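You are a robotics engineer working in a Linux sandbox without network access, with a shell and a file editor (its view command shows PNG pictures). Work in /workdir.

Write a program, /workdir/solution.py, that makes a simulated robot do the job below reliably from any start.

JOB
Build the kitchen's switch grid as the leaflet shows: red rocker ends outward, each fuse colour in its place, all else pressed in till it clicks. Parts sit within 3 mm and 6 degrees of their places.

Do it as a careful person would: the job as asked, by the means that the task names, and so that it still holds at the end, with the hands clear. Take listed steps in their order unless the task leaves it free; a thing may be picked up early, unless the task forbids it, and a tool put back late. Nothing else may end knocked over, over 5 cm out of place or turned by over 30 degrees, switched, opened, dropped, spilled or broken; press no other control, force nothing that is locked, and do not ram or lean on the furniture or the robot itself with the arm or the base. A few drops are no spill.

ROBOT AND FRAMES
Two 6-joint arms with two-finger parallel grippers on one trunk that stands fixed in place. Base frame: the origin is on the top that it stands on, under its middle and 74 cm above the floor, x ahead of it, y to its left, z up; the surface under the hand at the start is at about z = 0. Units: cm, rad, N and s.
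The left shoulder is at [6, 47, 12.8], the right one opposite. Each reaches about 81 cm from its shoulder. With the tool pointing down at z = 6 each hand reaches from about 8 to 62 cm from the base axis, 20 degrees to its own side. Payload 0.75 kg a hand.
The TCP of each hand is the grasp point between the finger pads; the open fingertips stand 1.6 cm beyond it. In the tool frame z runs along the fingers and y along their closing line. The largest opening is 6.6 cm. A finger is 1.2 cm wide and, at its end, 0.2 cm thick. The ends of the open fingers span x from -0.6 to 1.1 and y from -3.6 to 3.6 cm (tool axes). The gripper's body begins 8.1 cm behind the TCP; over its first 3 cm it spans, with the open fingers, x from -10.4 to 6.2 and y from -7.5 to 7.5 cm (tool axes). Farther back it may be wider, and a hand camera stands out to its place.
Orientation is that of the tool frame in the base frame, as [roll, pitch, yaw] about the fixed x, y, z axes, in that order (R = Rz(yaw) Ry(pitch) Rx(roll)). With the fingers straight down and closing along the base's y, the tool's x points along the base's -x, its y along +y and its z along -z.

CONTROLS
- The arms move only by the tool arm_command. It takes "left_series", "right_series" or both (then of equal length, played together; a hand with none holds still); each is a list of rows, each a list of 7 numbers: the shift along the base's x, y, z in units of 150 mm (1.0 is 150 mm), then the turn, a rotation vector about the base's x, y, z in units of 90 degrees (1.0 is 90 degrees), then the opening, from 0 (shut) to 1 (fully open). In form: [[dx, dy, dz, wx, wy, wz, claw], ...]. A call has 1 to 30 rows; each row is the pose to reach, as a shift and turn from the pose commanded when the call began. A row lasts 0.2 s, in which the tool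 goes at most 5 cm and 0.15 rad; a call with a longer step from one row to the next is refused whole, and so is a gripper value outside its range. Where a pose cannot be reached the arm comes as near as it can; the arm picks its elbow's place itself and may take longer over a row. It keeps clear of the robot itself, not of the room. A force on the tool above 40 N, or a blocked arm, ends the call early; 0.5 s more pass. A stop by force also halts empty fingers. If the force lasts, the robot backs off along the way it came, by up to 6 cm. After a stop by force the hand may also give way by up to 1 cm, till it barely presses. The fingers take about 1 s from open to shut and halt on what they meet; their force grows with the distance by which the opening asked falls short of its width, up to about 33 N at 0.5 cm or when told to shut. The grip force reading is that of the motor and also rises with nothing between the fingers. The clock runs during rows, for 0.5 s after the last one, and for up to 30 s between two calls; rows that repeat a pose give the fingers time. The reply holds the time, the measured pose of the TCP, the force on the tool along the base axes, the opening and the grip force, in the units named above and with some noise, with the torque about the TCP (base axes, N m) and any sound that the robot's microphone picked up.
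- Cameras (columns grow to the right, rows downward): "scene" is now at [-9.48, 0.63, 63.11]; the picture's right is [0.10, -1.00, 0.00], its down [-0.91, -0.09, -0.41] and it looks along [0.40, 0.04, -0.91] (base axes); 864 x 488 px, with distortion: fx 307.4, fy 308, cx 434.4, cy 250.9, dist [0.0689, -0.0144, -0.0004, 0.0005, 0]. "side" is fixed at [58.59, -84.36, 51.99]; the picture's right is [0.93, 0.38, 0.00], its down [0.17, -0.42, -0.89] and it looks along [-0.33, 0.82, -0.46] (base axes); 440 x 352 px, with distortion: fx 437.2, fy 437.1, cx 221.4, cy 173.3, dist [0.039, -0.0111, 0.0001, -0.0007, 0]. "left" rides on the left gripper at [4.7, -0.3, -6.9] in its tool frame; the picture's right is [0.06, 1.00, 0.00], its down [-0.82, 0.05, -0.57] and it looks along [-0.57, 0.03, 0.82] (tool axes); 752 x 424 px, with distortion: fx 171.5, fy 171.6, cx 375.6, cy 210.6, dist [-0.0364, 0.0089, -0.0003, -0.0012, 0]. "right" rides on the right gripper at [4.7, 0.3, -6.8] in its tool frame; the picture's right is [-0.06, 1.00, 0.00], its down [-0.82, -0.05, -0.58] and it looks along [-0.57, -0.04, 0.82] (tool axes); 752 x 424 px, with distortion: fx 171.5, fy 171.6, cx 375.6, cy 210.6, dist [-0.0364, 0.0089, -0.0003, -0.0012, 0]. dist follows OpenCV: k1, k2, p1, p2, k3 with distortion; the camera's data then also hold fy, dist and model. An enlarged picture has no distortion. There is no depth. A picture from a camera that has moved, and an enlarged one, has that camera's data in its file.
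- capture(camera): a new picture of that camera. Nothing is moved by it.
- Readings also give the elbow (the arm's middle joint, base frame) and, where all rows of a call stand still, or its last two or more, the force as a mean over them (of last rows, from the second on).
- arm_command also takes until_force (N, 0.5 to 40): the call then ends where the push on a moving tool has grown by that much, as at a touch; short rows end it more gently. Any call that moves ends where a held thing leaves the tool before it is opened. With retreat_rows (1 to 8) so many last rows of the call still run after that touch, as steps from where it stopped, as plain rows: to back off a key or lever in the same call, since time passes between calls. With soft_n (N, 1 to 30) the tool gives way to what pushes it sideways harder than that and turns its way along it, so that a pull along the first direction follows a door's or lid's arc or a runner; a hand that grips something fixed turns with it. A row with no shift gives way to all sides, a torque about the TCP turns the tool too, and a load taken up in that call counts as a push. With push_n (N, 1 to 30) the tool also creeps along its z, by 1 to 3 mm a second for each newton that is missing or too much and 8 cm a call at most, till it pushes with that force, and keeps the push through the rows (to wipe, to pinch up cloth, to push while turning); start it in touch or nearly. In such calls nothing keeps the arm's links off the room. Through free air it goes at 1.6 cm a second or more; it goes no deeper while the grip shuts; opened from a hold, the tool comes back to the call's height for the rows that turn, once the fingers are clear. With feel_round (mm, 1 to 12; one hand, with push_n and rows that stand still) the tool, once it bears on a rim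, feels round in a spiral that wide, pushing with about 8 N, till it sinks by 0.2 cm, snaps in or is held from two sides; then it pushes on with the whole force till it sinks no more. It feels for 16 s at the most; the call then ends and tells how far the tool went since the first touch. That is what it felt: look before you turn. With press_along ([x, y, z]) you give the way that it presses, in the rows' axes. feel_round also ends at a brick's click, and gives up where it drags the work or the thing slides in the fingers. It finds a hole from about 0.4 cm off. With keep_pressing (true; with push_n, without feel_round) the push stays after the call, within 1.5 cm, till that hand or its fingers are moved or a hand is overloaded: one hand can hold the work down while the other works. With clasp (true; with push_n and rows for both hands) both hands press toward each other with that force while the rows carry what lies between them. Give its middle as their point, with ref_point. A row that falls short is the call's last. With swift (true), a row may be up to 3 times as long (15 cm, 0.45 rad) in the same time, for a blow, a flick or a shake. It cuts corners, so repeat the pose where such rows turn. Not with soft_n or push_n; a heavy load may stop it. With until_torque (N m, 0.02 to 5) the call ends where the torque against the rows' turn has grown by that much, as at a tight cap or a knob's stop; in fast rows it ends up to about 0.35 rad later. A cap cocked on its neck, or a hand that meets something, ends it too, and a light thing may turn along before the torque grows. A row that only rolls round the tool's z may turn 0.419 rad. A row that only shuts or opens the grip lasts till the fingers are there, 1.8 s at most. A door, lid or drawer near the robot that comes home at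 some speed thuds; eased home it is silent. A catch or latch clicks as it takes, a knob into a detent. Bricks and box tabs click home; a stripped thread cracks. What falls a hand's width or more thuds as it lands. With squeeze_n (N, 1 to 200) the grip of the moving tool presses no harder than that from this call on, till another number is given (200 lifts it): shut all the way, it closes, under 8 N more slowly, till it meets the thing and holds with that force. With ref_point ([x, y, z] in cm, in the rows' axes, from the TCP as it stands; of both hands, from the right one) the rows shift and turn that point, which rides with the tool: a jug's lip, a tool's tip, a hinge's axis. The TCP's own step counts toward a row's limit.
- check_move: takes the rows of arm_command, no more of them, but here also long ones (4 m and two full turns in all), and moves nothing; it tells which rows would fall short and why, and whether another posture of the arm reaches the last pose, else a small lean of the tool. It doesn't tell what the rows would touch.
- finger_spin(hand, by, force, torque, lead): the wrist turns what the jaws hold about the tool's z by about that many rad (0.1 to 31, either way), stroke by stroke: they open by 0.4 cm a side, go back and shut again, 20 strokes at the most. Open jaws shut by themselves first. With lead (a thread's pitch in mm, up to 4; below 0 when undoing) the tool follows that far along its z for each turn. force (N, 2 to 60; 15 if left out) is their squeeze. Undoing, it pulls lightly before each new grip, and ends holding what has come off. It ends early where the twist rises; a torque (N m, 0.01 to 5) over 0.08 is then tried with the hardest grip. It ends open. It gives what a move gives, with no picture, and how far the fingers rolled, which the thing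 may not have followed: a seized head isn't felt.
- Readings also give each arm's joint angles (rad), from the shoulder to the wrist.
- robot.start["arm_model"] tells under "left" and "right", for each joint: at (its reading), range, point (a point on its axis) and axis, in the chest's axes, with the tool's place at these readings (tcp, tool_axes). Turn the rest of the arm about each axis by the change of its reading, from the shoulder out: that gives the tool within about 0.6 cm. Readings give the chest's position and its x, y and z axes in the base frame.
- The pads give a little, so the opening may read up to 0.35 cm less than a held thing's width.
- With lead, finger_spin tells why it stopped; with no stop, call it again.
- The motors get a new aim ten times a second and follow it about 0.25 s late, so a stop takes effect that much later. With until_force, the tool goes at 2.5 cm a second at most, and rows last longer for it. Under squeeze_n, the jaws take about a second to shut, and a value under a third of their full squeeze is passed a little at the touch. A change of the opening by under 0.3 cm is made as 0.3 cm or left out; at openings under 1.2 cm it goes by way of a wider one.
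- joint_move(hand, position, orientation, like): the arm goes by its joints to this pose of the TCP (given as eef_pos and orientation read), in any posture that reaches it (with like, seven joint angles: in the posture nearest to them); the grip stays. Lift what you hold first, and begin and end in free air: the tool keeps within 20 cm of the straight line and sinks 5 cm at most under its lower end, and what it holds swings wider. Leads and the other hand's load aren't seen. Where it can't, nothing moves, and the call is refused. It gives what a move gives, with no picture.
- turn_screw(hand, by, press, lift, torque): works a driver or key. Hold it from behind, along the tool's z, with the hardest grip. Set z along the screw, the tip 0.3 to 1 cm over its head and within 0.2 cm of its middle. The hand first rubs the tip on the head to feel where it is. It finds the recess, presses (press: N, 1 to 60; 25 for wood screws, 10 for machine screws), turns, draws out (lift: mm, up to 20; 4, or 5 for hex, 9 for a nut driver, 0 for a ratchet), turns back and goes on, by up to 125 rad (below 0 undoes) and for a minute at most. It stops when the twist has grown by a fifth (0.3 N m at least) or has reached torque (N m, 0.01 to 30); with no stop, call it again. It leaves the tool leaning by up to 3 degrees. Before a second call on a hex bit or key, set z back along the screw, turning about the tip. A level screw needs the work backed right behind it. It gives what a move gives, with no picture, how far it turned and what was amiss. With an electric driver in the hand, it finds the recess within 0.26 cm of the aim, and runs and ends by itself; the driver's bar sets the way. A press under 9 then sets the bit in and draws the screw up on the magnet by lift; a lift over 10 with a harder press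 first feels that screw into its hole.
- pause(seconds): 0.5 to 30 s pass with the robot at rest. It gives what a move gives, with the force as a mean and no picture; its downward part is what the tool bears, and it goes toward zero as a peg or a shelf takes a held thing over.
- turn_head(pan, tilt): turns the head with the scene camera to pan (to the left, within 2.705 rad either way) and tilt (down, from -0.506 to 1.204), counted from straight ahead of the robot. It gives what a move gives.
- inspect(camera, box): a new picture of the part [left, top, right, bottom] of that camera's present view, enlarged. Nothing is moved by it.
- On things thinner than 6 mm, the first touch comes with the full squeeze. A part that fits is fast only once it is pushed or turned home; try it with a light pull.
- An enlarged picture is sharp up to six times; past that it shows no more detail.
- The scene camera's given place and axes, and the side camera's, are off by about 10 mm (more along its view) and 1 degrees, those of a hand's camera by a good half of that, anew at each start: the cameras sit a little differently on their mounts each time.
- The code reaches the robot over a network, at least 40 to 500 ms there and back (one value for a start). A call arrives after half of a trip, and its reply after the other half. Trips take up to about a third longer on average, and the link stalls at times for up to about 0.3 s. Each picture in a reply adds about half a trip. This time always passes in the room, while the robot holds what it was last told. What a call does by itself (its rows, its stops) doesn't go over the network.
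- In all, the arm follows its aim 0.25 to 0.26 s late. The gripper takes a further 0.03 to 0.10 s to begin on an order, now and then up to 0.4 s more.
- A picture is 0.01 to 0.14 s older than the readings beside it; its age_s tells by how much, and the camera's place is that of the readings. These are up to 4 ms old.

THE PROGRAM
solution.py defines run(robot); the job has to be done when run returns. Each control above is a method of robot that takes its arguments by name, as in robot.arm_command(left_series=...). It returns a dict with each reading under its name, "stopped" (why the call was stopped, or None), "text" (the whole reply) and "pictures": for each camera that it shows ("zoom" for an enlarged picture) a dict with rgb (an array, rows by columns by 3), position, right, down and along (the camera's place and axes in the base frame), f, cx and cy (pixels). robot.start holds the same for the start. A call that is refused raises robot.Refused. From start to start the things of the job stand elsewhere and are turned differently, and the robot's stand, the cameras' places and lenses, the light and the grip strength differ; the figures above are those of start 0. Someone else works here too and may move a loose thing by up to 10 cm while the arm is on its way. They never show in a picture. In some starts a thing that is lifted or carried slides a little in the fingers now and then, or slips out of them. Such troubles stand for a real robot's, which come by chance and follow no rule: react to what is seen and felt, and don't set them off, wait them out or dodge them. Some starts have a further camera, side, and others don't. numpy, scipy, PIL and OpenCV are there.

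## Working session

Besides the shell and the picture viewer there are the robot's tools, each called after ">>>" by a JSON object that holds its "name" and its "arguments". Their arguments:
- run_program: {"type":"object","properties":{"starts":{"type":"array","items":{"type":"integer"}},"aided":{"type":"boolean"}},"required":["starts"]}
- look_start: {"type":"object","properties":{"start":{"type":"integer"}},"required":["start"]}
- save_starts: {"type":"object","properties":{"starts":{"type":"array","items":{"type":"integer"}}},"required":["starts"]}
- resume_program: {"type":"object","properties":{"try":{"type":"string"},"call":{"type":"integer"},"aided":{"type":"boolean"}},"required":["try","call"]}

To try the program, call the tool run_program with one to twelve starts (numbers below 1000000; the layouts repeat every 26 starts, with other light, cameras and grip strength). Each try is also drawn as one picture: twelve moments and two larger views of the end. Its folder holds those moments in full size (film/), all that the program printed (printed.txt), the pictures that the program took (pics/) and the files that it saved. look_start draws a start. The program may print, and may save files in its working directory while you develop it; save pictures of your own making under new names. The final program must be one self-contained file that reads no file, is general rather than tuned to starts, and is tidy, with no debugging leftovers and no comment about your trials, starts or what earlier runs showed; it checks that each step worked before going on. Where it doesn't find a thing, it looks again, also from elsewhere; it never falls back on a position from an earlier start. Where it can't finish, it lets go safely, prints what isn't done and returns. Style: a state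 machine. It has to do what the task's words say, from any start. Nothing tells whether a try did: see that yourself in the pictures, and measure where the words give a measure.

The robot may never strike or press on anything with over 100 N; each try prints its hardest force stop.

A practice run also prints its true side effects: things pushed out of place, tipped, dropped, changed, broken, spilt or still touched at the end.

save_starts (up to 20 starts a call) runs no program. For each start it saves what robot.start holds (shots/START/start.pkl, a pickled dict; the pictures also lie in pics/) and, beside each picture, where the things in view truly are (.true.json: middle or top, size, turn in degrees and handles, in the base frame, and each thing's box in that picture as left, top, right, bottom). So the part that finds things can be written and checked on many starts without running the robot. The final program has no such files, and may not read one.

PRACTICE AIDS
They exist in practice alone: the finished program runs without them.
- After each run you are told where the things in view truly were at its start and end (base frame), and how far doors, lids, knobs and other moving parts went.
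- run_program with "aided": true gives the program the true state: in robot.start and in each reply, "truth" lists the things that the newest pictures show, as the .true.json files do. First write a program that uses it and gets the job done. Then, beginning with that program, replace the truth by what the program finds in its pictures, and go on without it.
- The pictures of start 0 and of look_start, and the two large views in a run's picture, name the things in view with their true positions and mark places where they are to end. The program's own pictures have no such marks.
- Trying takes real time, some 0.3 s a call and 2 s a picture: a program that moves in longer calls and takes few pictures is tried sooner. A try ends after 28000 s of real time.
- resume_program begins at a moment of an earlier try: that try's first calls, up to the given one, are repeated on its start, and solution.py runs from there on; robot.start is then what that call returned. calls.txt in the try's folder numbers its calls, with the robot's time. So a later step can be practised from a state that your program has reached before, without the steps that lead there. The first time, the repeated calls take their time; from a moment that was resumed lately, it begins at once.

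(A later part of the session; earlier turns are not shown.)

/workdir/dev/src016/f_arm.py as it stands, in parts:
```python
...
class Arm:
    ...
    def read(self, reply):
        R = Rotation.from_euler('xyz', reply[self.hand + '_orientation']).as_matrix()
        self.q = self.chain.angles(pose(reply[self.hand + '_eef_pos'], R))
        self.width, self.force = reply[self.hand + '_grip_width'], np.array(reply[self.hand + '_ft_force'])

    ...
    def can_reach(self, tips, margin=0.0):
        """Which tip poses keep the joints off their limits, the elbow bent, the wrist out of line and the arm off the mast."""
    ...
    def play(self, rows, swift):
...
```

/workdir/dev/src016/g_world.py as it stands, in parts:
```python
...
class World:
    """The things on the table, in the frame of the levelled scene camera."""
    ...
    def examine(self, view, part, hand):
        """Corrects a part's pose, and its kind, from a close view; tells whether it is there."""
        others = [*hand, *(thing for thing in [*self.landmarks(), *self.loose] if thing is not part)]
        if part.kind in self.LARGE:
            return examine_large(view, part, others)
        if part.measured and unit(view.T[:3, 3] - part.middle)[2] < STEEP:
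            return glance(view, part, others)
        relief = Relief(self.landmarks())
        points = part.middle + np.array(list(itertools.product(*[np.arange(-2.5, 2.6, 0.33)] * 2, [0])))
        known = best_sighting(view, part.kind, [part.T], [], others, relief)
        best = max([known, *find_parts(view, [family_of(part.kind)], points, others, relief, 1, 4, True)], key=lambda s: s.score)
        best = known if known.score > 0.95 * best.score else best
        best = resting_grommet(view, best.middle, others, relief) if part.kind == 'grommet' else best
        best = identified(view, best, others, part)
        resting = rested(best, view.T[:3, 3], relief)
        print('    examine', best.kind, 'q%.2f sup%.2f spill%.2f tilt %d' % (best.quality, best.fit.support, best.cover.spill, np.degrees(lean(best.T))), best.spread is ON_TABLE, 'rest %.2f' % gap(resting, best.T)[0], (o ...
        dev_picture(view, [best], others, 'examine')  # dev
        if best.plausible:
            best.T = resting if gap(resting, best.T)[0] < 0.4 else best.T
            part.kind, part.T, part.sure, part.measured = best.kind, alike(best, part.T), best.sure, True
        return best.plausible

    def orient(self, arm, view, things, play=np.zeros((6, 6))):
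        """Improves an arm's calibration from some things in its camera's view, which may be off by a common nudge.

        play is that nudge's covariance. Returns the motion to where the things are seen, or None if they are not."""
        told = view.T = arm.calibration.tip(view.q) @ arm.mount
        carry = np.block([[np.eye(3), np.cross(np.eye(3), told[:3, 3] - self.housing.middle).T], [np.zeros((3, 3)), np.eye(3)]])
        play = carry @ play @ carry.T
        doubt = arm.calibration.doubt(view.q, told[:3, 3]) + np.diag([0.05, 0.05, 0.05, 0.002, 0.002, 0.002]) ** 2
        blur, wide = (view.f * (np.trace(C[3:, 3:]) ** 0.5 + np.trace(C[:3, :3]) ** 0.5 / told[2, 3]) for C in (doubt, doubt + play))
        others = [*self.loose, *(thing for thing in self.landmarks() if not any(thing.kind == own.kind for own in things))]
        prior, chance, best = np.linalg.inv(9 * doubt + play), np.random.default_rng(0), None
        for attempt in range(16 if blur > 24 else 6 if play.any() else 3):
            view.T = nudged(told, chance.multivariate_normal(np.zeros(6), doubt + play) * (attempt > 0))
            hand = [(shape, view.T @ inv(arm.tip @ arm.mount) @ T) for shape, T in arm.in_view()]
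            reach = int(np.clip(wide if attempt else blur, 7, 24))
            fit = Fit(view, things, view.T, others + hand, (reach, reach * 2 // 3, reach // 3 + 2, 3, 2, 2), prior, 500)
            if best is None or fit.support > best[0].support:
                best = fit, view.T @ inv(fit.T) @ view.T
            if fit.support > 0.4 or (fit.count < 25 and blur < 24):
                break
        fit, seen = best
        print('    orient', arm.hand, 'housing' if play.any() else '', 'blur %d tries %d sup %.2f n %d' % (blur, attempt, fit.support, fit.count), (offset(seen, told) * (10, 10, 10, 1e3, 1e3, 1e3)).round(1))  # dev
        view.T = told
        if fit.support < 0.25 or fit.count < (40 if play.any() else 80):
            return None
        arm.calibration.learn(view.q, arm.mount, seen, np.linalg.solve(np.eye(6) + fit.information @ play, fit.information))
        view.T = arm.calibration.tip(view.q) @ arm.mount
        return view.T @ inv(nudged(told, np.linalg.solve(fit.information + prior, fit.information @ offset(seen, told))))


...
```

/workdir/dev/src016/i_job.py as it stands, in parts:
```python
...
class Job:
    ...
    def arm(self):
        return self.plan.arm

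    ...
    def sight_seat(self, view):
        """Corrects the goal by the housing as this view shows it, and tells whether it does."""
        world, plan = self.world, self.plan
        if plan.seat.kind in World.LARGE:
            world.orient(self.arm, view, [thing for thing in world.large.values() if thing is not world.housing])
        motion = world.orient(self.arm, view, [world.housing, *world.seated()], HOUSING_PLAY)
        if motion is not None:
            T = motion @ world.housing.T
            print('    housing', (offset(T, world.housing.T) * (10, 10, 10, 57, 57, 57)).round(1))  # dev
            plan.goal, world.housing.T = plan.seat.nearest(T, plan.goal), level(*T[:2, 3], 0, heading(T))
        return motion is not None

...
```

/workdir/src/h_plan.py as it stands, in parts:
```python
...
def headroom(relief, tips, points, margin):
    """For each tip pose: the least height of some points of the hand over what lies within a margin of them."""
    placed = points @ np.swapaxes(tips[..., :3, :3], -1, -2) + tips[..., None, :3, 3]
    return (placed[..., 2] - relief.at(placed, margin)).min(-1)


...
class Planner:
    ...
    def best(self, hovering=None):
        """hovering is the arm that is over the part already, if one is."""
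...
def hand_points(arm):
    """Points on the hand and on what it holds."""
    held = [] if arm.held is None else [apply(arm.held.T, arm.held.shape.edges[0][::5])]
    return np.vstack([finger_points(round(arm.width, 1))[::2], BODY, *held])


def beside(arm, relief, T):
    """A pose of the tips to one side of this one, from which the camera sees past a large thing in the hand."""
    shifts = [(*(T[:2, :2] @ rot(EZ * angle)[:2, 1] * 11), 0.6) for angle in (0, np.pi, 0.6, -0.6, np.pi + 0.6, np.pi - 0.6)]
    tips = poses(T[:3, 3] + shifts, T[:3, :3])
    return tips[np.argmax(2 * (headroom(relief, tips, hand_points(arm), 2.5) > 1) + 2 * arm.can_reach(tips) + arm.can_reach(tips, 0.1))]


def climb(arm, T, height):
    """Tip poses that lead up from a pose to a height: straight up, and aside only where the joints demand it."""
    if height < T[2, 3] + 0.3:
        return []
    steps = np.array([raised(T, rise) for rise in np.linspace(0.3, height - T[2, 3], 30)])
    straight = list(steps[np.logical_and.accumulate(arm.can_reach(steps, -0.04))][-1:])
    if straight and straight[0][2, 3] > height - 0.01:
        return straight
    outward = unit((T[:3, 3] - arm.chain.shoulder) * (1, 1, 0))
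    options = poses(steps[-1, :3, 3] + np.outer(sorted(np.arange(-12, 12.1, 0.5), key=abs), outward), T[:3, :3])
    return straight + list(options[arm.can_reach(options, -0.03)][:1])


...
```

```bash
cd /workdir && python - <<'EOF'
p='src/g_world.py'; s=open(p).read()
s=s.replace("""        prior, chance, best = np.linalg.inv(9 * doubt + play), np.random.default_rng(0), None
""","""        prior, chance, best = np.linalg.inv(9 * doubt + play), np.random.default_rng(0), None
        most = 2500 if play.any() and arm.held and arm.held.kind in self.LARGE else 500
""")
s=s.replace("reach // 3 + 2, 3, 2, 2), prior, 500)","reach // 3 + 2, 3, 2, 2), prior, most)")
s=s.replace("fit.count < (40 if play.any() else 80)","fit.count < (50 if play.any() else 80)")
s=s.replace("best.T = resting if gap(resting, best.T)[0] < 0.4 else best.T","best.T = resting if -0.4 < resting[2, 3] - best.T[2, 3] < 1.2 else best.T")
open(p,'w').write(s)
p='src/i_job.py'; s=open(p).read()
s=s.replace("""        if plan.seat.kind in World.LARGE:
            world.orient(self.arm, view, [thing""","""        if plan.seat.kind == 'plate' and self.arm.held:
            view.white = SHADED
        elif plan.seat.kind in World.LARGE:
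            world.orient(self.arm, view, [thing""")
open(p,'w').write(s)
p='src/h_plan.py'; s=open(p).read()
old=s[s.index("    return tips[np.argmax(2 * (headroom(relief, tips, hand_points(arm), 2.5)"):s.index("def climb")]
new='''    free = 3 * (headroom(relief, tips, hand_points(arm), 2.5) > 1) + 3 * arm.can_reach(tips) + 0.5 * arm.can_reach(tips, 0.1)
    return tips[np.argmax(free - 0.1 * np.linalg.norm(tips[:, :2, 3] - (T @ arm.held.T)[:2, 3], axis=1))]


'''
s=s.replace(old,new)
open(p,'w').write(s)
EOF
grep -h "orient .* housing" runs/016_*/printed.txt | awk '{print $9, $11}' | sort -k2 -n | awk '{c[int($2/20)*20]++; if($1<0.25) l[int($2/20)*20]++} END{for(k in c) print k, c[k], l[k]}' | sort -n
grep -h "hold sup" runs/016_*/printed.txt | sed 's/[][()]/ /g' | awk '{a=sqrt($7*$7+$8*$8+$9*$9); r=sqrt($10*$10+$11*$11+$12*$12); if(a>2.5||r>4||$3<0.22) print}'
```

```text
0 6 6
20 10 2
40 16 10
60 9 7
80 4 1
100 28 
120 18 
140 32 1
160 36 3
180 11 
200 15 
220 9 
240 7 
260 8 
280 5 
300 1 
    hold sup 0.47  0.29  n 227   0.2  0.1  5.8 -0.2  0.5  0.1 
    hold sup 0.52  0.26  n 236   1.6 -0.  -1.4 -0.2  8.1 -0.3 
    hold sup 0.47  0.47  n 212  -0.8  0.1  3.9  0.2 -0.1  0.  
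    hold sup 0.19  0.19  n 195  -0.3 -0.1  0.1  0.2 -0.4 -0.2 
    hold sup 0.62  0.62  n 321  -0.4 -0.1 -1.3  0.   4.1 -0.1 
    hold sup 0.60  0.24  n 310  -0.2 -0.  -1.3  0.2  4.4 -0.  
    hold sup 0.54  0.39  n 237  -0.3  0.3  1.1 -0.3  6.5 -0.5 
    hold sup 0.15  0.15  n 260   1.   0.1  1.3 -0.1 -0.8  0.2 
    hold sup 0.15  0.15  n 260   1.   0.1  1.3 -0.  -0.9  0.2 
    hold sup 0.22  0.12  n 284  -0.3  0.5  1.7 -0.3 -8.3  0.7 
    hold sup 0.45  0.34  n 143   -2.2  -0.1  -1.1   0.2 -23.7   0.1 
    hold sup 0.31  0.31  n 242  -0.1  0.1  2.6 -0.1  0.1  0.  
    hold sup 0.21  0.21  n 160   0.2 -0.  -0.3 -0.1  0.4  0.1 
    hold sup 0.19  0.19  n 197  -0.3 -0.1  0.2  0.1  0.2 -0.1 
    hold sup 0.26  0.12  n 48  -1.2  0.   0.3  0.  20.  -0.  
    hold sup 0.15  0.15  n 48  -0.4  0.  -0.2 -0.   0.1  0.  
    hold sup 0.43  0.36  n 160   -0.4   0.1  -1.4  -0.4 -19.3  -0.2 
    hold sup 0.60  0.35  n 205   0.2 -0.1  1.8  0.4 19.9  0.3 
    hold sup 0.50  0.35  n 74   0.9  0.1 -0.1  0.   6.2  0.1 
    hold sup 0.21  0.21  n 74  -0.   0.  -0.   0.   0.1 -0.  
    hold sup 0.15  0.15  n 101   0.3 -0.2  0.6 -0.   0.5 -0.  
    hold sup 0.16  0.16  n 103   0.   0.1 -0.1 -0.  -0.1  0.1 
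    hold sup 0.14  0.14  n 220   0.8  0.2  1.  -0.2 -0.4  0.3 
    hold sup 0.48  0.48  n 240   0.8  0.1  3.3  0.2  0.7 -0.1 
    hold sup 0.53  0.24  n 235   -2.9   0.1  -0.6  -0.3 -14.6   0.1 
    hold sup 0.41  0.41  n 268  -1.9  0.1  3.1 -0.2 -0.9  1.  
    hold sup 0.33  0.18  n 258   0.4 -0.2  0.5 -0.4 -5.6  0.5 
    hold sup 0.11  0.11  n 218  -0.7  0.1 -0.4 -0.1 -0.1  0.1 
    hold sup 0.14  0.14  n 164  -0.1 -0.2 -0.6  0.1  0.2 -0.  
    hold sup 0.25  0.14  n 206   2.1  0.5 -1.8 -0.2 20.3 -0.1 
    hold sup 0.20  0.20  n 182  -0.1 -0.   1.2  0.  -0.6  0.  
    hold sup 0.30  0.17  n 255   0.9  0.9 -2.3  0.6  9.3 -0.8 
    hold sup 0.48  0.48  n 253  -2.6 -0.6  1.2  0.3  0.4 -0.3 
```

```bash
cd /workdir && wc -l src/*.py && ls dev runs | head -100
```

```text
   191 src/a_geometry.py
   145 src/b_things.py
   199 src/c_vision.py
   258 src/d_search.py
    67 src/e_chain.py
   258 src/f_arm.py
   375 src/g_world.py
   316 src/h_plan.py
   504 src/i_job.py
  2313 total
dev:
__pycache__
an1.py
an2.py
an3.py
an4.py
an5.py
an6.py
b0.py
b1.py
b2.py
bench
bench_old
bl.py
build.py
c1.py
cache
cal.pkl
dump.py
e1.py
e2.py
exp1.py
f0.py
f1.py
f2.py
f3.py
fitlib.py
fr.pkl
full.py
g1.py
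g2.py
g3.py
gr1.py
h1.py
h2.py
h3.py
head.txt
k1.py
k2.py
kin0.py
lib.py
lib0.py
m1.py
m2.py
m3.py
m4.py
m5.py
mock.py
mock.sh
mont.py
mv1.py
mv2.py
mv3.py
mv4.py
mv5.pkl
mv5.py
mv_011_start0.pkl
mv_011_start1.pkl
mv_011_start11.pkl
mv_011_start9.pkl
p1.py
p2.py
p3.py
p3.sh
p4.py
q1.py
q2.py
q3.py
r1.py
r2.py
s1.py
s10.py
s11.py
s2.py
s3.py
s4.py
s5.py
s6.py
s7.py
s8.py
s8.sh
s9.py
sc.py
src011
src014
src016
st1.py
st2.py
sum.py
t1.py
t2.py
t3.py
tr.py
x_reach.py

runs:
003_start0
004_start1
005_start0
006_start1
```

```bash
cd /workdir && cat src/a_geometry.py src/b_things.py
```

```text
import collections
import contextlib
import functools
import itertools

import cv2
import numpy as np
from scipy.spatial.transform import Rotation

# ---------------------------------------------------------------- poses (4 x 4, cm)

EX, EY, EZ = np.eye(3)


def unit(v):
    return v / np.maximum(np.linalg.norm(v, axis=-1, keepdims=True), 1e-12)


def rot(vector):
    return cv2.Rodrigues(np.asarray(vector, float))[0]


def rotvec(R):
    return Rotation.from_matrix(R).as_rotvec()


def pose(position=(0, 0, 0), R=None):
    T = np.eye(4)
    T[:3, 3] = position
    if R is not None:
        T[:3, :3] = R
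    return T


def turn(axis, angle):
    return pose(R=rot(axis * angle))


def inv(T):
    return pose(-T[:3, :3].T @ T[:3, 3], T[:3, :3].T)


def apply(T, points):
    return np.asarray(points) @ T[:3, :3].T + T[:3, 3]


def shifted(T, shift):
    return pose(T[:3, 3] + shift, T[:3, :3])


def nudged(T, step):
    """T shifted by step[:3] and turned about its own origin by step[3:]."""
    return pose(T[:3, 3] + step[:3], rot(step[3:]) @ T[:3, :3])


def offset(A, B):
    """The step that nudges B to A."""
    return np.r_[A[:3, 3] - B[:3, 3], rotvec(A[:3, :3] @ B[:3, :3].T)]


def gap(A, B):
    """Distance and angle between two poses."""
    step = offset(A, B)
    return np.linalg.norm(step[:3]), np.linalg.norm(step[3:])


def heading(T):
    return np.arctan2(T[1, 0] - T[0, 1], T[0, 0] + T[1, 1])


def lean(T):
    return np.arccos(np.clip(T[2, 2], -1, 1))


def level(x, y, z, yaw=0.0):
    return pose((x, y, z), rot(EZ * yaw))


def raised(T, height):
    """One pose or many, shifted up."""
    return T + np.outer((0, 0, height, 0), (0, 0, 0, 1))


def backed(T, distance):
    """One pose or many, shifted back along the own z."""
    return T @ pose((0, 0, -distance))


# ---------------------------------------------------------------- shapes

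class Solid:
    """A convex body between two counter-clockwise rings of corners."""

    def __init__(self, low, high, colour):
        n = len(low)
        self.colour = colour
        self.corners = np.vstack([low, high]).astype(float)
        self.faces = [[i, (i + 1) % n, n + (i + 1) % n, n + i] for i in range(n)]
        self.faces += [list(range(n))[::-1], list(range(n, 2 * n))]
        rings = [self.corners[face] for face in self.faces]
        self.normals = unit(np.array([np.cross(r, np.roll(r, -1, 0)).sum(0) for r in rings]))
        self.offsets = (self.corners @ self.normals.T).max(0)
        self.edges = []
        for i in range(n):
            j = (i + 1) % n
            self.edges += [(i, j, i, n), (n + i, n + j, i, n + 1), (j, n + j, i, j)]

    def moved(self, T):
        low, high = np.split(apply(T, self.corners), 2)
        return Solid(low, high, self.colour)


def prism(outline, z0, z1, colour, top=None):
    low, high = np.array(outline, float), np.array(outline if top is None else top, float)
    return Solid(np.c_[low, np.full(len(low), z0)], np.c_[high, np.full(len(high), z1)], colour)


def rectangle(x0, x1, y0, y1):
    return [(x0, y0), (x1, y0), (x1, y1), (x0, y1)]


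def centred(width, length, x=0.0, y=0.0):
    return rectangle(x - width / 2, x + width / 2, y - length / 2, y + length / 2)


def circle(diameter, x=0.0, y=0.0, n=24):
    angles = np.arange(n) * 2 * np.pi / n
    return np.c_[x + diameter / 2 * np.cos(angles), y + diameter / 2 * np.sin(angles)]


def pierced(width, y0, y1, holes, z0, z1, colour):
    """Bars that make up a slab with rows of equal windows: holes is [(xs, y, width, length)]."""
    outlines, start = [], y0
    for xs, y, wide, long in holes:
        outlines.append(rectangle(-width / 2, width / 2, start, y - long / 2))
        sides = [-width / 2] + [x + s * wide / 2 for x in xs for s in (-1, 1)] + [width / 2]
        outlines += [rectangle(a, b, y - long / 2, y + long / 2) for a, b in zip(sides[::2], sides[1::2])]
        start = y + long / 2
    outlines.append(rectangle(-width / 2, width / 2, start, y1))
    return [prism(outline, z0, z1, colour) for outline in outlines]


class Shape:
    """A union of convex solids, with sample points along its edges."""

    def __init__(self, solids, spacing=0.25):
        self.solids, self.spacing = solids, spacing
        self.corners = np.vstack([s.corners for s in solids])
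        self.normals = np.vstack([s.normals for s in solids]).astype(np.float32)
        self.offsets = np.concatenate([s.offsets for s in solids]).astype(np.float32)
        self.first_face = np.cumsum([0] + [len(s.faces) for s in solids])[:-1]
        self.colours = np.array([s.colour for s in solids])
        self.solid_of = np.repeat(np.arange(len(solids)), [len(s.faces) for s in solids])
        self.low, self.high = self.corners.min(0), self.corners.max(0)
        self.middle = (self.low + self.high) / 2
        self.radius = np.linalg.norm(self.corners - self.middle, axis=1).max()

    def depths(self, points):
        """For each solid and point: about the distance between them, negative inside."""
        return np.maximum.reduceat(self.normals @ points.T.astype(np.float32) - self.offsets[:, None], self.first_face)

    def cast(self, eye, rays):
        """Where rays from the eye meet the shape: the length (inf for a miss) and the face."""
        room = (self.offsets - self.normals @ eye.astype(np.float32))[:, None]
        rate = self.normals @ rays.T.astype(np.float32) + np.float32(1e-12)
        cross = room / rate
        enter = np.where(rate < 0, cross, -np.inf)
        first = np.maximum.reduceat(enter, self.first_face)
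        last = np.minimum.reduceat(np.where(rate < 0, np.inf, cross), self.first_face)
        first[(first > last) | (first < 0)] = np.inf
        return first.min(0), np.where(self.solid_of[:, None] == first.argmin(0), enter, -np.inf).argmax(0)

    def edges(self):
        """Points, directions and both face normals; seams within one colour are left out."""
        rows = []
        for solid in self.solids:
            for a, b, f, g in solid.edges:
                line = solid.corners[b] - solid.corners[a]
                count = int(np.linalg.norm(line) / self.spacing + 0.7)
                points = solid.corners[a] + np.outer((np.arange(count) + 0.5) / max(count, 1), line)
                rest = np.r_[unit(line), solid.normals[f], solid.normals[g], solid.colour]
                rows.append(np.c_[points, np.tile(rest, (count, 1))])
        table = np.vstack(rows)
        points, along, n1, n2 = (table[:, k:k + 3] for k in (0, 3, 6, 9))
        same = self.colours[:, None] == table[:, 12]
        keep = ~(self.depths(points + 0.01 * unit(n1 + n2)) < 0).any(0)
        for a, b in ((n1, n2), (n2, n1)):
            beyond = 0.02 * unit(a - b * (a * b).sum(1, keepdims=True)) - 0.004 * b
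            keep &= ~((self.depths(points + beyond) < 0) & same).any(0)
        return [column[keep] for column in (points, along, n1, n2)]


# ---------------------------------------------------------------- the things of the job (cm)

MAT, WOOD, WHITE, GREY, SILVER, SLATE, BLACK, RED, BROWN, GOLD, HOLE, METAL, FINGER, SHADED, UNKNOWN = range(15)

COLUMNS = (-4.2, -1.4, 1.4, 4.2)     # x of the four ways in the housing's frame; the key corner is at +x, +y
ROW = 3.1                            # y of the switch row; the fuse row lies opposite
HOLES = (-3.4, 3.4)
FLOOR, POST_TOP, FRAME_TOP, RIM = 2.0, 5.6, 6.4, 6.7
BEZEL_TOP = 1.17                     # over the underside of a module's flange
BOARD_TOP = 1.2


def housing_shape():
    inside = 14.1
    solids = [prism(centred(18, 18), 0, 1.6, WOOD), prism(centred(inside, inside), 1.6, FLOOR, WHITE)]
    solids += pierced(14.6, -7.3, 7.3, [([0], 0, inside, inside)], 1.6, RIM, WHITE)
    solids += [prism(centred(1.4, 1.4, x, y), FLOOR, POST_TOP, WHITE) for x in (-6.35, 6.35) for y in (-6.35, 6.35)]
    solids += [prism(circle(1.96, x), FLOOR - 0.01, FLOOR + 0.005, HOLE) for x in HOLES]
    solids.append(prism([(7.05, 5.95), (7.05, 7.05), (5.95, 7.05)], POST_TOP, FRAME_TOP, GOLD))
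    return Shape(solids, 0.4)


def frame_shape():
    solids = pierced(13.9, -6.95, 6.95, [(COLUMNS, y, 2.3, 4.1) for y in (-ROW, ROW)], -0.8, 0, SLATE)
    solids[-1] = prism([(-6.95, 5.15), (6.95, 5.15), (6.95, 5.9), (5.9, 6.95), (-6.95, 6.95)], -0.8, 0, SLATE)
    stripe = prism([(6.6, 5.5), (6.75, 5.7), (5.7, 6.75), (5.5, 6.6)], 0, 0.01, GOLD)
    return Shape(solids + [stripe], 0.4)


def plate_shape():
    windows = [(COLUMNS, -ROW, 2.24, 2.7), (COLUMNS, ROW, 2.24, 3.52)]
    return Shape(pierced(14.8, -7.4, 7.4, windows, -0.55, 0, SILVER), 0.4)


def module_solids():
    solids = [prism(centred(1.9, 3.7), -2.4, -2.17, GREY, centred(2.2, 4.0)), prism(centred(2.2, 4.0), -2.17, 0, GREY),
              prism(centred(2.5, 4.6), 0, 0.25, WHITE)]
    for side, y in itertools.product((-1, 1), (-1.01, 1.01)):
        place = pose((1.1 * side, y, -1.725), rot(EY * side * np.pi / 2))
        solids.append(prism(circle(0.52, n=8), 0, 0.01, GOLD).moved(place))
    return solids


def switch_shape():
    rocker = pose((0, 0, 1.407), rot(EX * 0.126))
    ends = [prism(rectangle(-0.75, 0.75, a, b), -0.4, 0, colour).moved(rocker)
            for a, b, colour in ((-1.135, 0.416, WHITE), (0.416, 1.135, RED))]
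    return Shape(module_solids() + [prism(centred(2.1, 3.4), 0.25, BEZEL_TOP, WHITE)] + ends, 0.2)


def holder_shape():
    bezel = pierced(2.1, -1.275, 1.275, [([0], 0, 1.15, 1.7)], 0.25, BEZEL_TOP, WHITE)
    return Shape(module_solids() + bezel + [prism(centred(1.15, 1.7), 0.25, 0.5, HOLE)], 0.2)


def carrier_shape(colour):
    sideways = pose(R=np.array([EY, EZ, EX]).T)
    stem = [bar.moved(sideways) for bar in pierced(1.62, -2.35, 0, [([0], -1.1, 0.8, 2.15)], -0.51, 0.51, colour)]
    return Shape(stem + [prism(centred(0.65, 1.2), -2.6, -2.35, colour, centred(1.02, 1.62)),
                         prism(centred(1.35, 1.94), 0, 0.95, colour), prism(circle(0.5, n=6), -2.1, -0.1, METAL)], 0.15)


def grommet_shape():
    return Shape([prism(circle(1.5), -0.6, -0.35, BLACK, circle(1.9)), prism(circle(1.9), -0.35, 0, BLACK),
                  prism(circle(2.6), 0, 0.8, BLACK), prism(circle(2.6), 0.8, 0.9, BLACK, circle(2.4))], 0.3)


def switch_board_shape():
    return Shape([prism(centred(23, 28), 0, BOARD_TOP, WOOD)], 0.5)


def fuse_board_shape():
    rack = pierced(20, -12.6, -9.8, [((-8.1, -2.7, 2.7, 8.1), -11.2, 1.16, 1.75)], BOARD_TOP, 2.4, WOOD)
    return Shape([prism(centred(23, 28), 0, BOARD_TOP, WOOD)] + rack, 0.5)


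@functools.lru_cache(maxsize=64)
def fingers_shape(opening):
    """Two wedges in the tip frame: the tool's frame, moved to the middle between the finger ends."""
    solids = []
    for side in (-1, 1):
        root, tip = (rectangle(x0, x1, *sorted(side * (opening / 2 + y) for y in ys))
                     for x0, x1, *ys in ((-2.58, 1.57, 0.6, 2.81), (-0.5, 0.5, -0.01, 0.16)))
        solids.append(prism(root, -5.6, 0, FINGER, tip))
    return Shape(solids, 0.1)


FUSES = {'red fuse': RED, 'brown fuse': BROWN, 'black fuse': BLACK}
SHAPES = {'housing': housing_shape(), 'frame': frame_shape(), 'plate': plate_shape(), 'grommet': grommet_shape(),
          'switch board': switch_board_shape(), 'fuse board': fuse_board_shape(), 'switch': switch_shape(),
          'holder': holder_shape(), **{kind: carrier_shape(colour) for kind, colour in FUSES.items()}}
ARM_BASE = Shape([prism(circle(21.5), 0, 6, FINGER), prism(circle(19.5), 6, 18, FINGER)])
MAST = Shape([prism(circle(9, 3), 0, 9, FINGER), prism(circle(7, 1), 9, 40, FINGER)])
STAND = Shape([prism(centred(12.5, 12.5), 0, 2.1, WOOD)])    # the rails under the frame and the plate
HALF_TURN = turn(EZ, np.pi)


class Thing:
    """Something on the table: its kind and its pose.

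    sure tells whether a close look has shown the kind, measured whether one from above has shown the pose."""

    def __init__(self, kind, T, sure=False):
        self.kind, self.T, self.sure, self.measured = kind, T, sure, False

    @property
    def shape(self):
        return SHAPES[self.kind]

    @property
    def middle(self):
        return apply(self.T, self.shape.middle)

    def __iter__(self):
        return iter((self.shape, self.T))


class Seat:
    """Where a part belongs in the housing's frame.

    depth is how far the part travels once it has entered, play how high it may stand before it is pressed home,
    and stages are the heights at which it is lined up on its way down."""

    def __init__(self, kind, position, depth, play, stages, ways=1):
        self.kind, self.depth, self.play, self.stages = kind, depth, play, (*stages, depth + 0.35)
        self.poses = np.array([level(*position, 2 * np.pi * k / ways) for k in range(ways)])
        self.filled = False

    def nearest(self, housing, T):
        """Of the poses that the part may have in this seat, the one that is turned most like T."""
        candidates = housing @ self.poses
        return candidates[(candidates[:, :3, :3] * T[:3, :3]).sum((1, 2)).argmax()]


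def leaflet():
    """The steps of the job, each a list of seats."""
    fuses = ('brown fuse', 'red fuse', 'brown fuse', 'black fuse')
    return [[Seat('grommet', (x, 0, FLOOR), 0.6, 0.35, (6.2,), 24) for x in HOLES],
            [Seat('frame', (0, 0, FRAME_TOP), 1.1, 0.2, (3.4,))],
            [Seat('switch', (x, ROW, FRAME_TOP), 2.4, 0.9, (4.4,)) for x in COLUMNS],
            [Seat('holder', (x, -ROW, FRAME_TOP), 2.4, 0.9, (4.4,), 2) for x in COLUMNS],
            [Seat(kind, (x, -ROW, FRAME_TOP + BEZEL_TOP), 2.6, 0.45, (4.4,), 2) for kind, x in zip(fuses, COLUMNS)],
            [Seat('plate', (0, 0, RIM + 0.55), 0.87, 0.5, (3.9, 2.3))]]
```

```bash
cd /workdir && cat src/c_vision.py
```

```text
# ---------------------------------------------------------------- pictures

# For each colour, as logarithms: red and blue against green, their spreads, darkest, lightest and usual brightness
# against the mat.
PALETTE = np.array([
    (-0.16, -0.18, 0.045, 0.05, -1.2, 0.3, 0.0),    # MAT
    (0.13, -0.25, 0.055, 0.075, -1.0, 0.45, 0.0),   # WOOD
    (0.0, -0.01, 0.035, 0.05, -0.15, 1.0, 0.45),    # WHITE
    (-0.02, 0.04, 0.045, 0.06, -0.85, 0.2, -0.1),   # GREY
    (0.0, 0.0, 0.035, 0.05, -0.5, 0.6, 0.25),       # SILVER
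    (-0.01, 0.03, 0.05, 0.08, -2.0, -0.45, -0.7),   # SLATE
    (0.02, -0.03, 0.06, 0.085, -3.0, -0.65, -1.0),  # BLACK
    (1.15, -0.1, 0.3, 0.15, -2.0, -0.3, -0.8),      # RED
    (0.305, -0.31, 0.055, 0.115, -1.5, -0.2, -0.5), # BROWN
    (0.25, -0.85, 0.13, 0.3, -0.9, 0.4, 0.0),       # GOLD
    (0.05, -0.08, 0.15, 0.2, -3.0, -0.2, -1.0),     # HOLE
    (0.03, -0.03, 0.12, 0.12, -1.0, 0.7, 0.0),      # METAL
    (0.0, -0.02, 0.07, 0.1, -3.0, -0.3, -0.9),      # FINGER
    (0.0, -0.01, 0.06, 0.085, -1.6, 1.0, -0.55),    # SHADED white
    (0.0, 0.0, 9.0, 9.0, -9.0, 9.0, 0.0),           # UNKNOWN
], np.float32)
NEUTRAL_OVER_MAT = np.array([0.165, 0.0, 0.19])


def colour_cast(rgb):
    """The factors that make white neutral, found from the green mat; None where too little of it shows."""
    logs = np.log(cv2.GaussianBlur(rgb, (0, 0), 1.5)[::2, ::2].reshape(-1, 3) + 4.0)
    tones = logs - logs[:, 1:2]
    mat = (tones[:, 0] + tones[:, 2] < -0.25) & (tones[:, 0] < 0.04) & (logs[:, 1] > 3.9) & (logs[:, 1] < 5.2)
    return np.exp(-np.median(tones[mat], 0) - NEUTRAL_OVER_MAT) if mat.mean() > 0.02 else None


def likeness(tones, colour):
    """How well tones (brightness, red, blue in the last axis) go with a colour or an array of colours: 0 to 1."""
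    red, blue, red_spread, blue_spread, darkest, lightest, _ = np.moveaxis(PALETTE[colour], -1, 0)
    light = tones[..., 0]
    outside = np.maximum(np.maximum(darkest - light, light - lightest), 0) / np.float32(0.15)
    miss = ((tones[..., 1] - red) / red_spread) ** 2 + ((tones[..., 2] - blue) / blue_spread) ** 2 + outside ** 2
    return 1 / (1 + (miss / 4) ** 2)


class View:
    """An undistorted picture, its colours set against the mat's, and the pose of its camera.

    white is the colour in which white things are expected."""

    def __init__(self, picture, T, cast):
        self.T, self.f, self.centre = T, picture['f'], np.array([picture['cx'], picture['cy']])
        self.rgb, self.white = picture['rgb'], WHITE
        self.size = np.array(self.rgb.shape[1::-1])
        smooth = cv2.GaussianBlur(self.rgb.astype(np.float32), (0, 0), 0.8)
        balanced = smooth * cast.astype(np.float32)
        burnt = np.clip((smooth.max(2, keepdims=True) - 235) / 15, 0, 1) * (smooth.min(2, keepdims=True) > 205)
        balanced += burnt * (balanced[..., 1:2] - balanced)
        sample = self.tones(balanced[::6, ::6] / 130).reshape(-1, 3) * (0, 1, 1)
        ground = np.maximum(likeness(sample, MAT), likeness(sample, WOOD)) > 0.7
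        green = balanced[::6, ::6, 1].ravel()
        brightness = np.percentile(green[ground], 65) if ground.mean() > 0.05 else 130.0
        self.image = balanced / np.float32(np.clip(brightness, 70, 200))

    @staticmethod
    def tones(colours):
        logs = np.log(colours + np.float32(0.05))
        green = logs[..., 1]
        return np.stack([green - np.float32(0.05), logs[..., 0] - green, logs[..., 2] - green], -1)

    def pixels(self, points):
        seen = apply(inv(self.T), points)
        return self.f * seen[..., :2] / np.maximum(seen[..., 2:], 0.5) + self.centre

    def rays(self, pixels):
        flat = (np.asarray(pixels) - self.centre) / self.f
        return unit(np.concatenate([flat, np.ones_like(flat[..., :1])], -1) @ self.T[:3, :3].T)

    def shows(self, pixels, margin=3):
        return ((pixels > margin) & (pixels < self.size - 1 - margin)).all(-1)

    def painted(self, placed):
        """For each pixel about the colour that some shapes give it, the mat's where they leave it free or are of wood."""
        canvas = np.full(self.image.shape[:2], MAT, np.uint8)
        solids = [(apply(T, solid.corners), solid.colour) for shape, T in placed for solid in shape.solids if solid.colour != WOOD]
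        for corners, colour in sorted(solids, key=lambda entry: entry[0][:, 2].max()):
            cv2.fillConvexPoly(canvas, cv2.convexHull(self.pixels(corners).astype(np.int32)), colour)
        return canvas

    def colours(self, pixels):
        """The colours at a two-dimensional array of pixels."""
        return cv2.remap(self.image, pixels.astype(np.float32), None, cv2.INTER_LINEAR, borderMode=cv2.BORDER_REPLICATE)


def trace(placed, eye, rays):
    """What rays meet among (shape, pose) pairs: length, colour, face normal and the pair's index (-1 for none)."""
    length, colour = np.full(len(rays), np.inf), np.full(len(rays), UNKNOWN)
    normal, index = np.tile(EZ, (len(rays), 1)), np.full(len(rays), -1)
    for k, (shape, T) in enumerate(placed):
        towards = apply(T, shape.middle) - eye
        near = np.flatnonzero(towards @ towards - np.maximum(rays @ towards, 0) ** 2 < shape.radius ** 2)
        if len(near):
            reach, face = shape.cast(apply(inv(T), eye), rays[near] @ T[:3, :3])
            first = reach < length[near]
            near, face = near[first], face[first]
            length[near], colour[near] = reach[first], shape.colours[shape.solid_of[face]]
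            normal[near], index[near] = shape.normals[face] @ T[:3, :3].T, k
    return length, colour, normal, index


class Outline:
    """The edges of some shapes that a view should show, with the colours to be expected on both sides."""

    def __init__(self, view, placed, others=(), most=900):
        eye = view.T[:3, 3]
        rows = []
        for shape, T in placed:
            points, along, n1, n2 = shape.edges
            sight = apply(inv(T), eye) - points
            front1, front2 = (sight * n1).sum(1) > 0, (sight * n2).sum(1) > 0
            keep = (front1 != front2) | (front1 & ((n1 * n2).sum(1) < 0.85))
            rows.append(np.c_[apply(T, points[keep]), along[keep] @ T[:3, :3].T])
        rows = np.vstack(rows)
        rows = rows[view.shows(view.pixels(rows[:, :3]), 5) & ((rows[:, :3] - eye) @ view.T[:3, 2] > 1)]
        if len(rows) > most:
            rows = rows[np.linspace(0, len(rows) - 1, most).astype(int)]
        points, along = rows[:, :3], rows[:, 3:]
        pixels, across = self.project(view, points, along)
        rays = view.rays(np.vstack([pixels - 1.8 * across, pixels, pixels + 1.8 * across]))
        length, colour, normal, _ = (np.array(np.split(a, 3)) for a in trace([*placed, *others], eye, rays))
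        colour[colour == WHITE] = view.white
        distance = np.linalg.norm(points - eye, axis=1)
        light = PALETTE[colour, 6] + 0.35 * (normal[..., 2] - 1)
        light += np.where((colour == UNKNOWN) & np.isin(colour[::-1], (GREY, BROWN, RED)), np.nan, 0)
        bent = (normal[0] * normal[2]).sum(1) < 0.85
        distinct = (colour[0] != colour[2]) | bent | (np.abs(np.minimum(length[0], 1e4) - np.minimum(length[2], 1e4)) > 0.5)
        keep = (length[1] > distance - 0.12) & (length.min(0) > distance - 1.0) & distinct & (colour[::2] != FINGER).any(0)
        self.points, self.along, self.sides = points[keep], along[keep], colour[::2, keep]
        self.step = np.nan_to_num(light[2] - light[0])[keep]

    @staticmethod
    def project(view, points, along):
        pixels = view.pixels(points)
        tangent = unit(view.pixels(points + 0.01 * along) - pixels)
        return pixels, tangent[:, ::-1] * (-1, 1)

    def search(self, view, motion, reach):
        """For each edge point after the motion: the best pixel within reach across the edge, and its worth."""
        pixels, across = self.project(view, apply(motion, self.points), self.along @ motion[:3, :3].T)
        steps = np.arange(-reach - 2, reach + 3)
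        line = pixels[:, None] + steps[:, None] * across[:, None]
        aside = across[:, None, ::-1] * (-1.2, 1.2)
        colours = (view.colours(line) + view.colours(line + aside) + view.colours(line - aside)) / 3
        tones = view.tones(colours)
        before, after = tones[:, :-4], tones[:, 4:]
        left, right = self.sides[0][:, None], self.sides[1][:, None]
        fitting = (0.12 + 0.88 * likeness(before, left)) * (0.12 + 0.88 * likeness(after, right))
        fitting *= 1 - 0.6 * np.where(left == UNKNOWN, likeness(before, right), (right == UNKNOWN) * likeness(after, left))
        fitting *= np.where((after[..., 0] - before[..., 0]) * self.step[:, None] * (np.abs(self.step[:, None]) > 0.2) < 0, 0.25, 1)
        slope = np.linalg.norm(colours[:, 2:] - colours[:, :-2], axis=2)
        peak = (slope[:, 1:-1] >= slope[:, :-2]) & (slope[:, 1:-1] > slope[:, 2:])
        contrast = slope[:, 1:-1] / (colours[:, 2:-2, 1] + 0.3)
        worth = peak * fitting * contrast ** 2 / (contrast ** 2 + 0.06 ** 2)
        best = (worth * np.exp(-(steps[2:-2] / (1.3 * reach)) ** 2)).argmax(1)
        rows = np.arange(len(best))
        a, b, c = (slope[rows, best + k] for k in range(3))
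        shift = steps[2:-2][best] + np.clip(0.5 * (a - c) / np.minimum(a - 2 * b + c, -1e-6), -1, 1)
        return pixels + shift[:, None] * across, across, worth[rows, best]


class Fit:
    """Shapes moved as one body till their edges lie on those of a view.

    T is the body's pose, information its weight as a nudge, and support the share of edges that were found.
    spread is what is known beforehand: six standard deviations or a 6 x 6 information matrix."""

    def __init__(self, view, placed, T, others=(), reaches=(10, 6, 3, 2), spread=(2, 2, 2, 0.3, 0.3, 0.3), most=900):
        prior = np.diag(1 / np.square(spread)) if np.ndim(spread) == 1 else spread
        self.T, self.information, self.support, self.count = T, np.zeros((6, 6)), 0.0, 0
        eye, (right, down, ahead) = view.T[:3, 3], view.T[:3, :3].T
        for stage, reach in enumerate(reaches):
            if stage % 2 == 0:
                drawn = self.T
                outline = Outline(view, [(shape, drawn @ inv(T) @ own) for shape, own in placed], others, most)
                if len(outline.points) < 8:
                    self.support = 0.0
                    return
            found, across, worth = outline.search(view, self.T @ inv(drawn), reach)
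            sideways = across @ np.array([right, down])
            planes = sideways - ((found - view.centre) / view.f * across).sum(1)[:, None] * ahead
            for tolerance in np.maximum(reach / np.array([1.2, 2.0, 3.0]), 0.7):
                points = apply(self.T @ inv(drawn), outline.points)
                gradient = planes * (view.f / np.maximum((points - eye) @ ahead, 0.5))[:, None]
                miss = -(gradient * (points - eye)).sum(1)
                J = np.c_[gradient, np.cross(points - self.T[:3, 3], gradient)]
                weight = worth / (1 + (miss / tolerance) ** 2) ** 2 / max(1.0, tolerance) ** 2 / 4
                self.information = J.T @ (J * weight[:, None])
                pull = J.T @ (weight * miss) + prior @ offset(T, self.T)
                self.T = nudged(self.T, np.linalg.solve(self.information + prior, pull))
        self.count = len(worth)
        self.support = float((worth * np.exp(-0.5 * miss ** 2)).mean())
```

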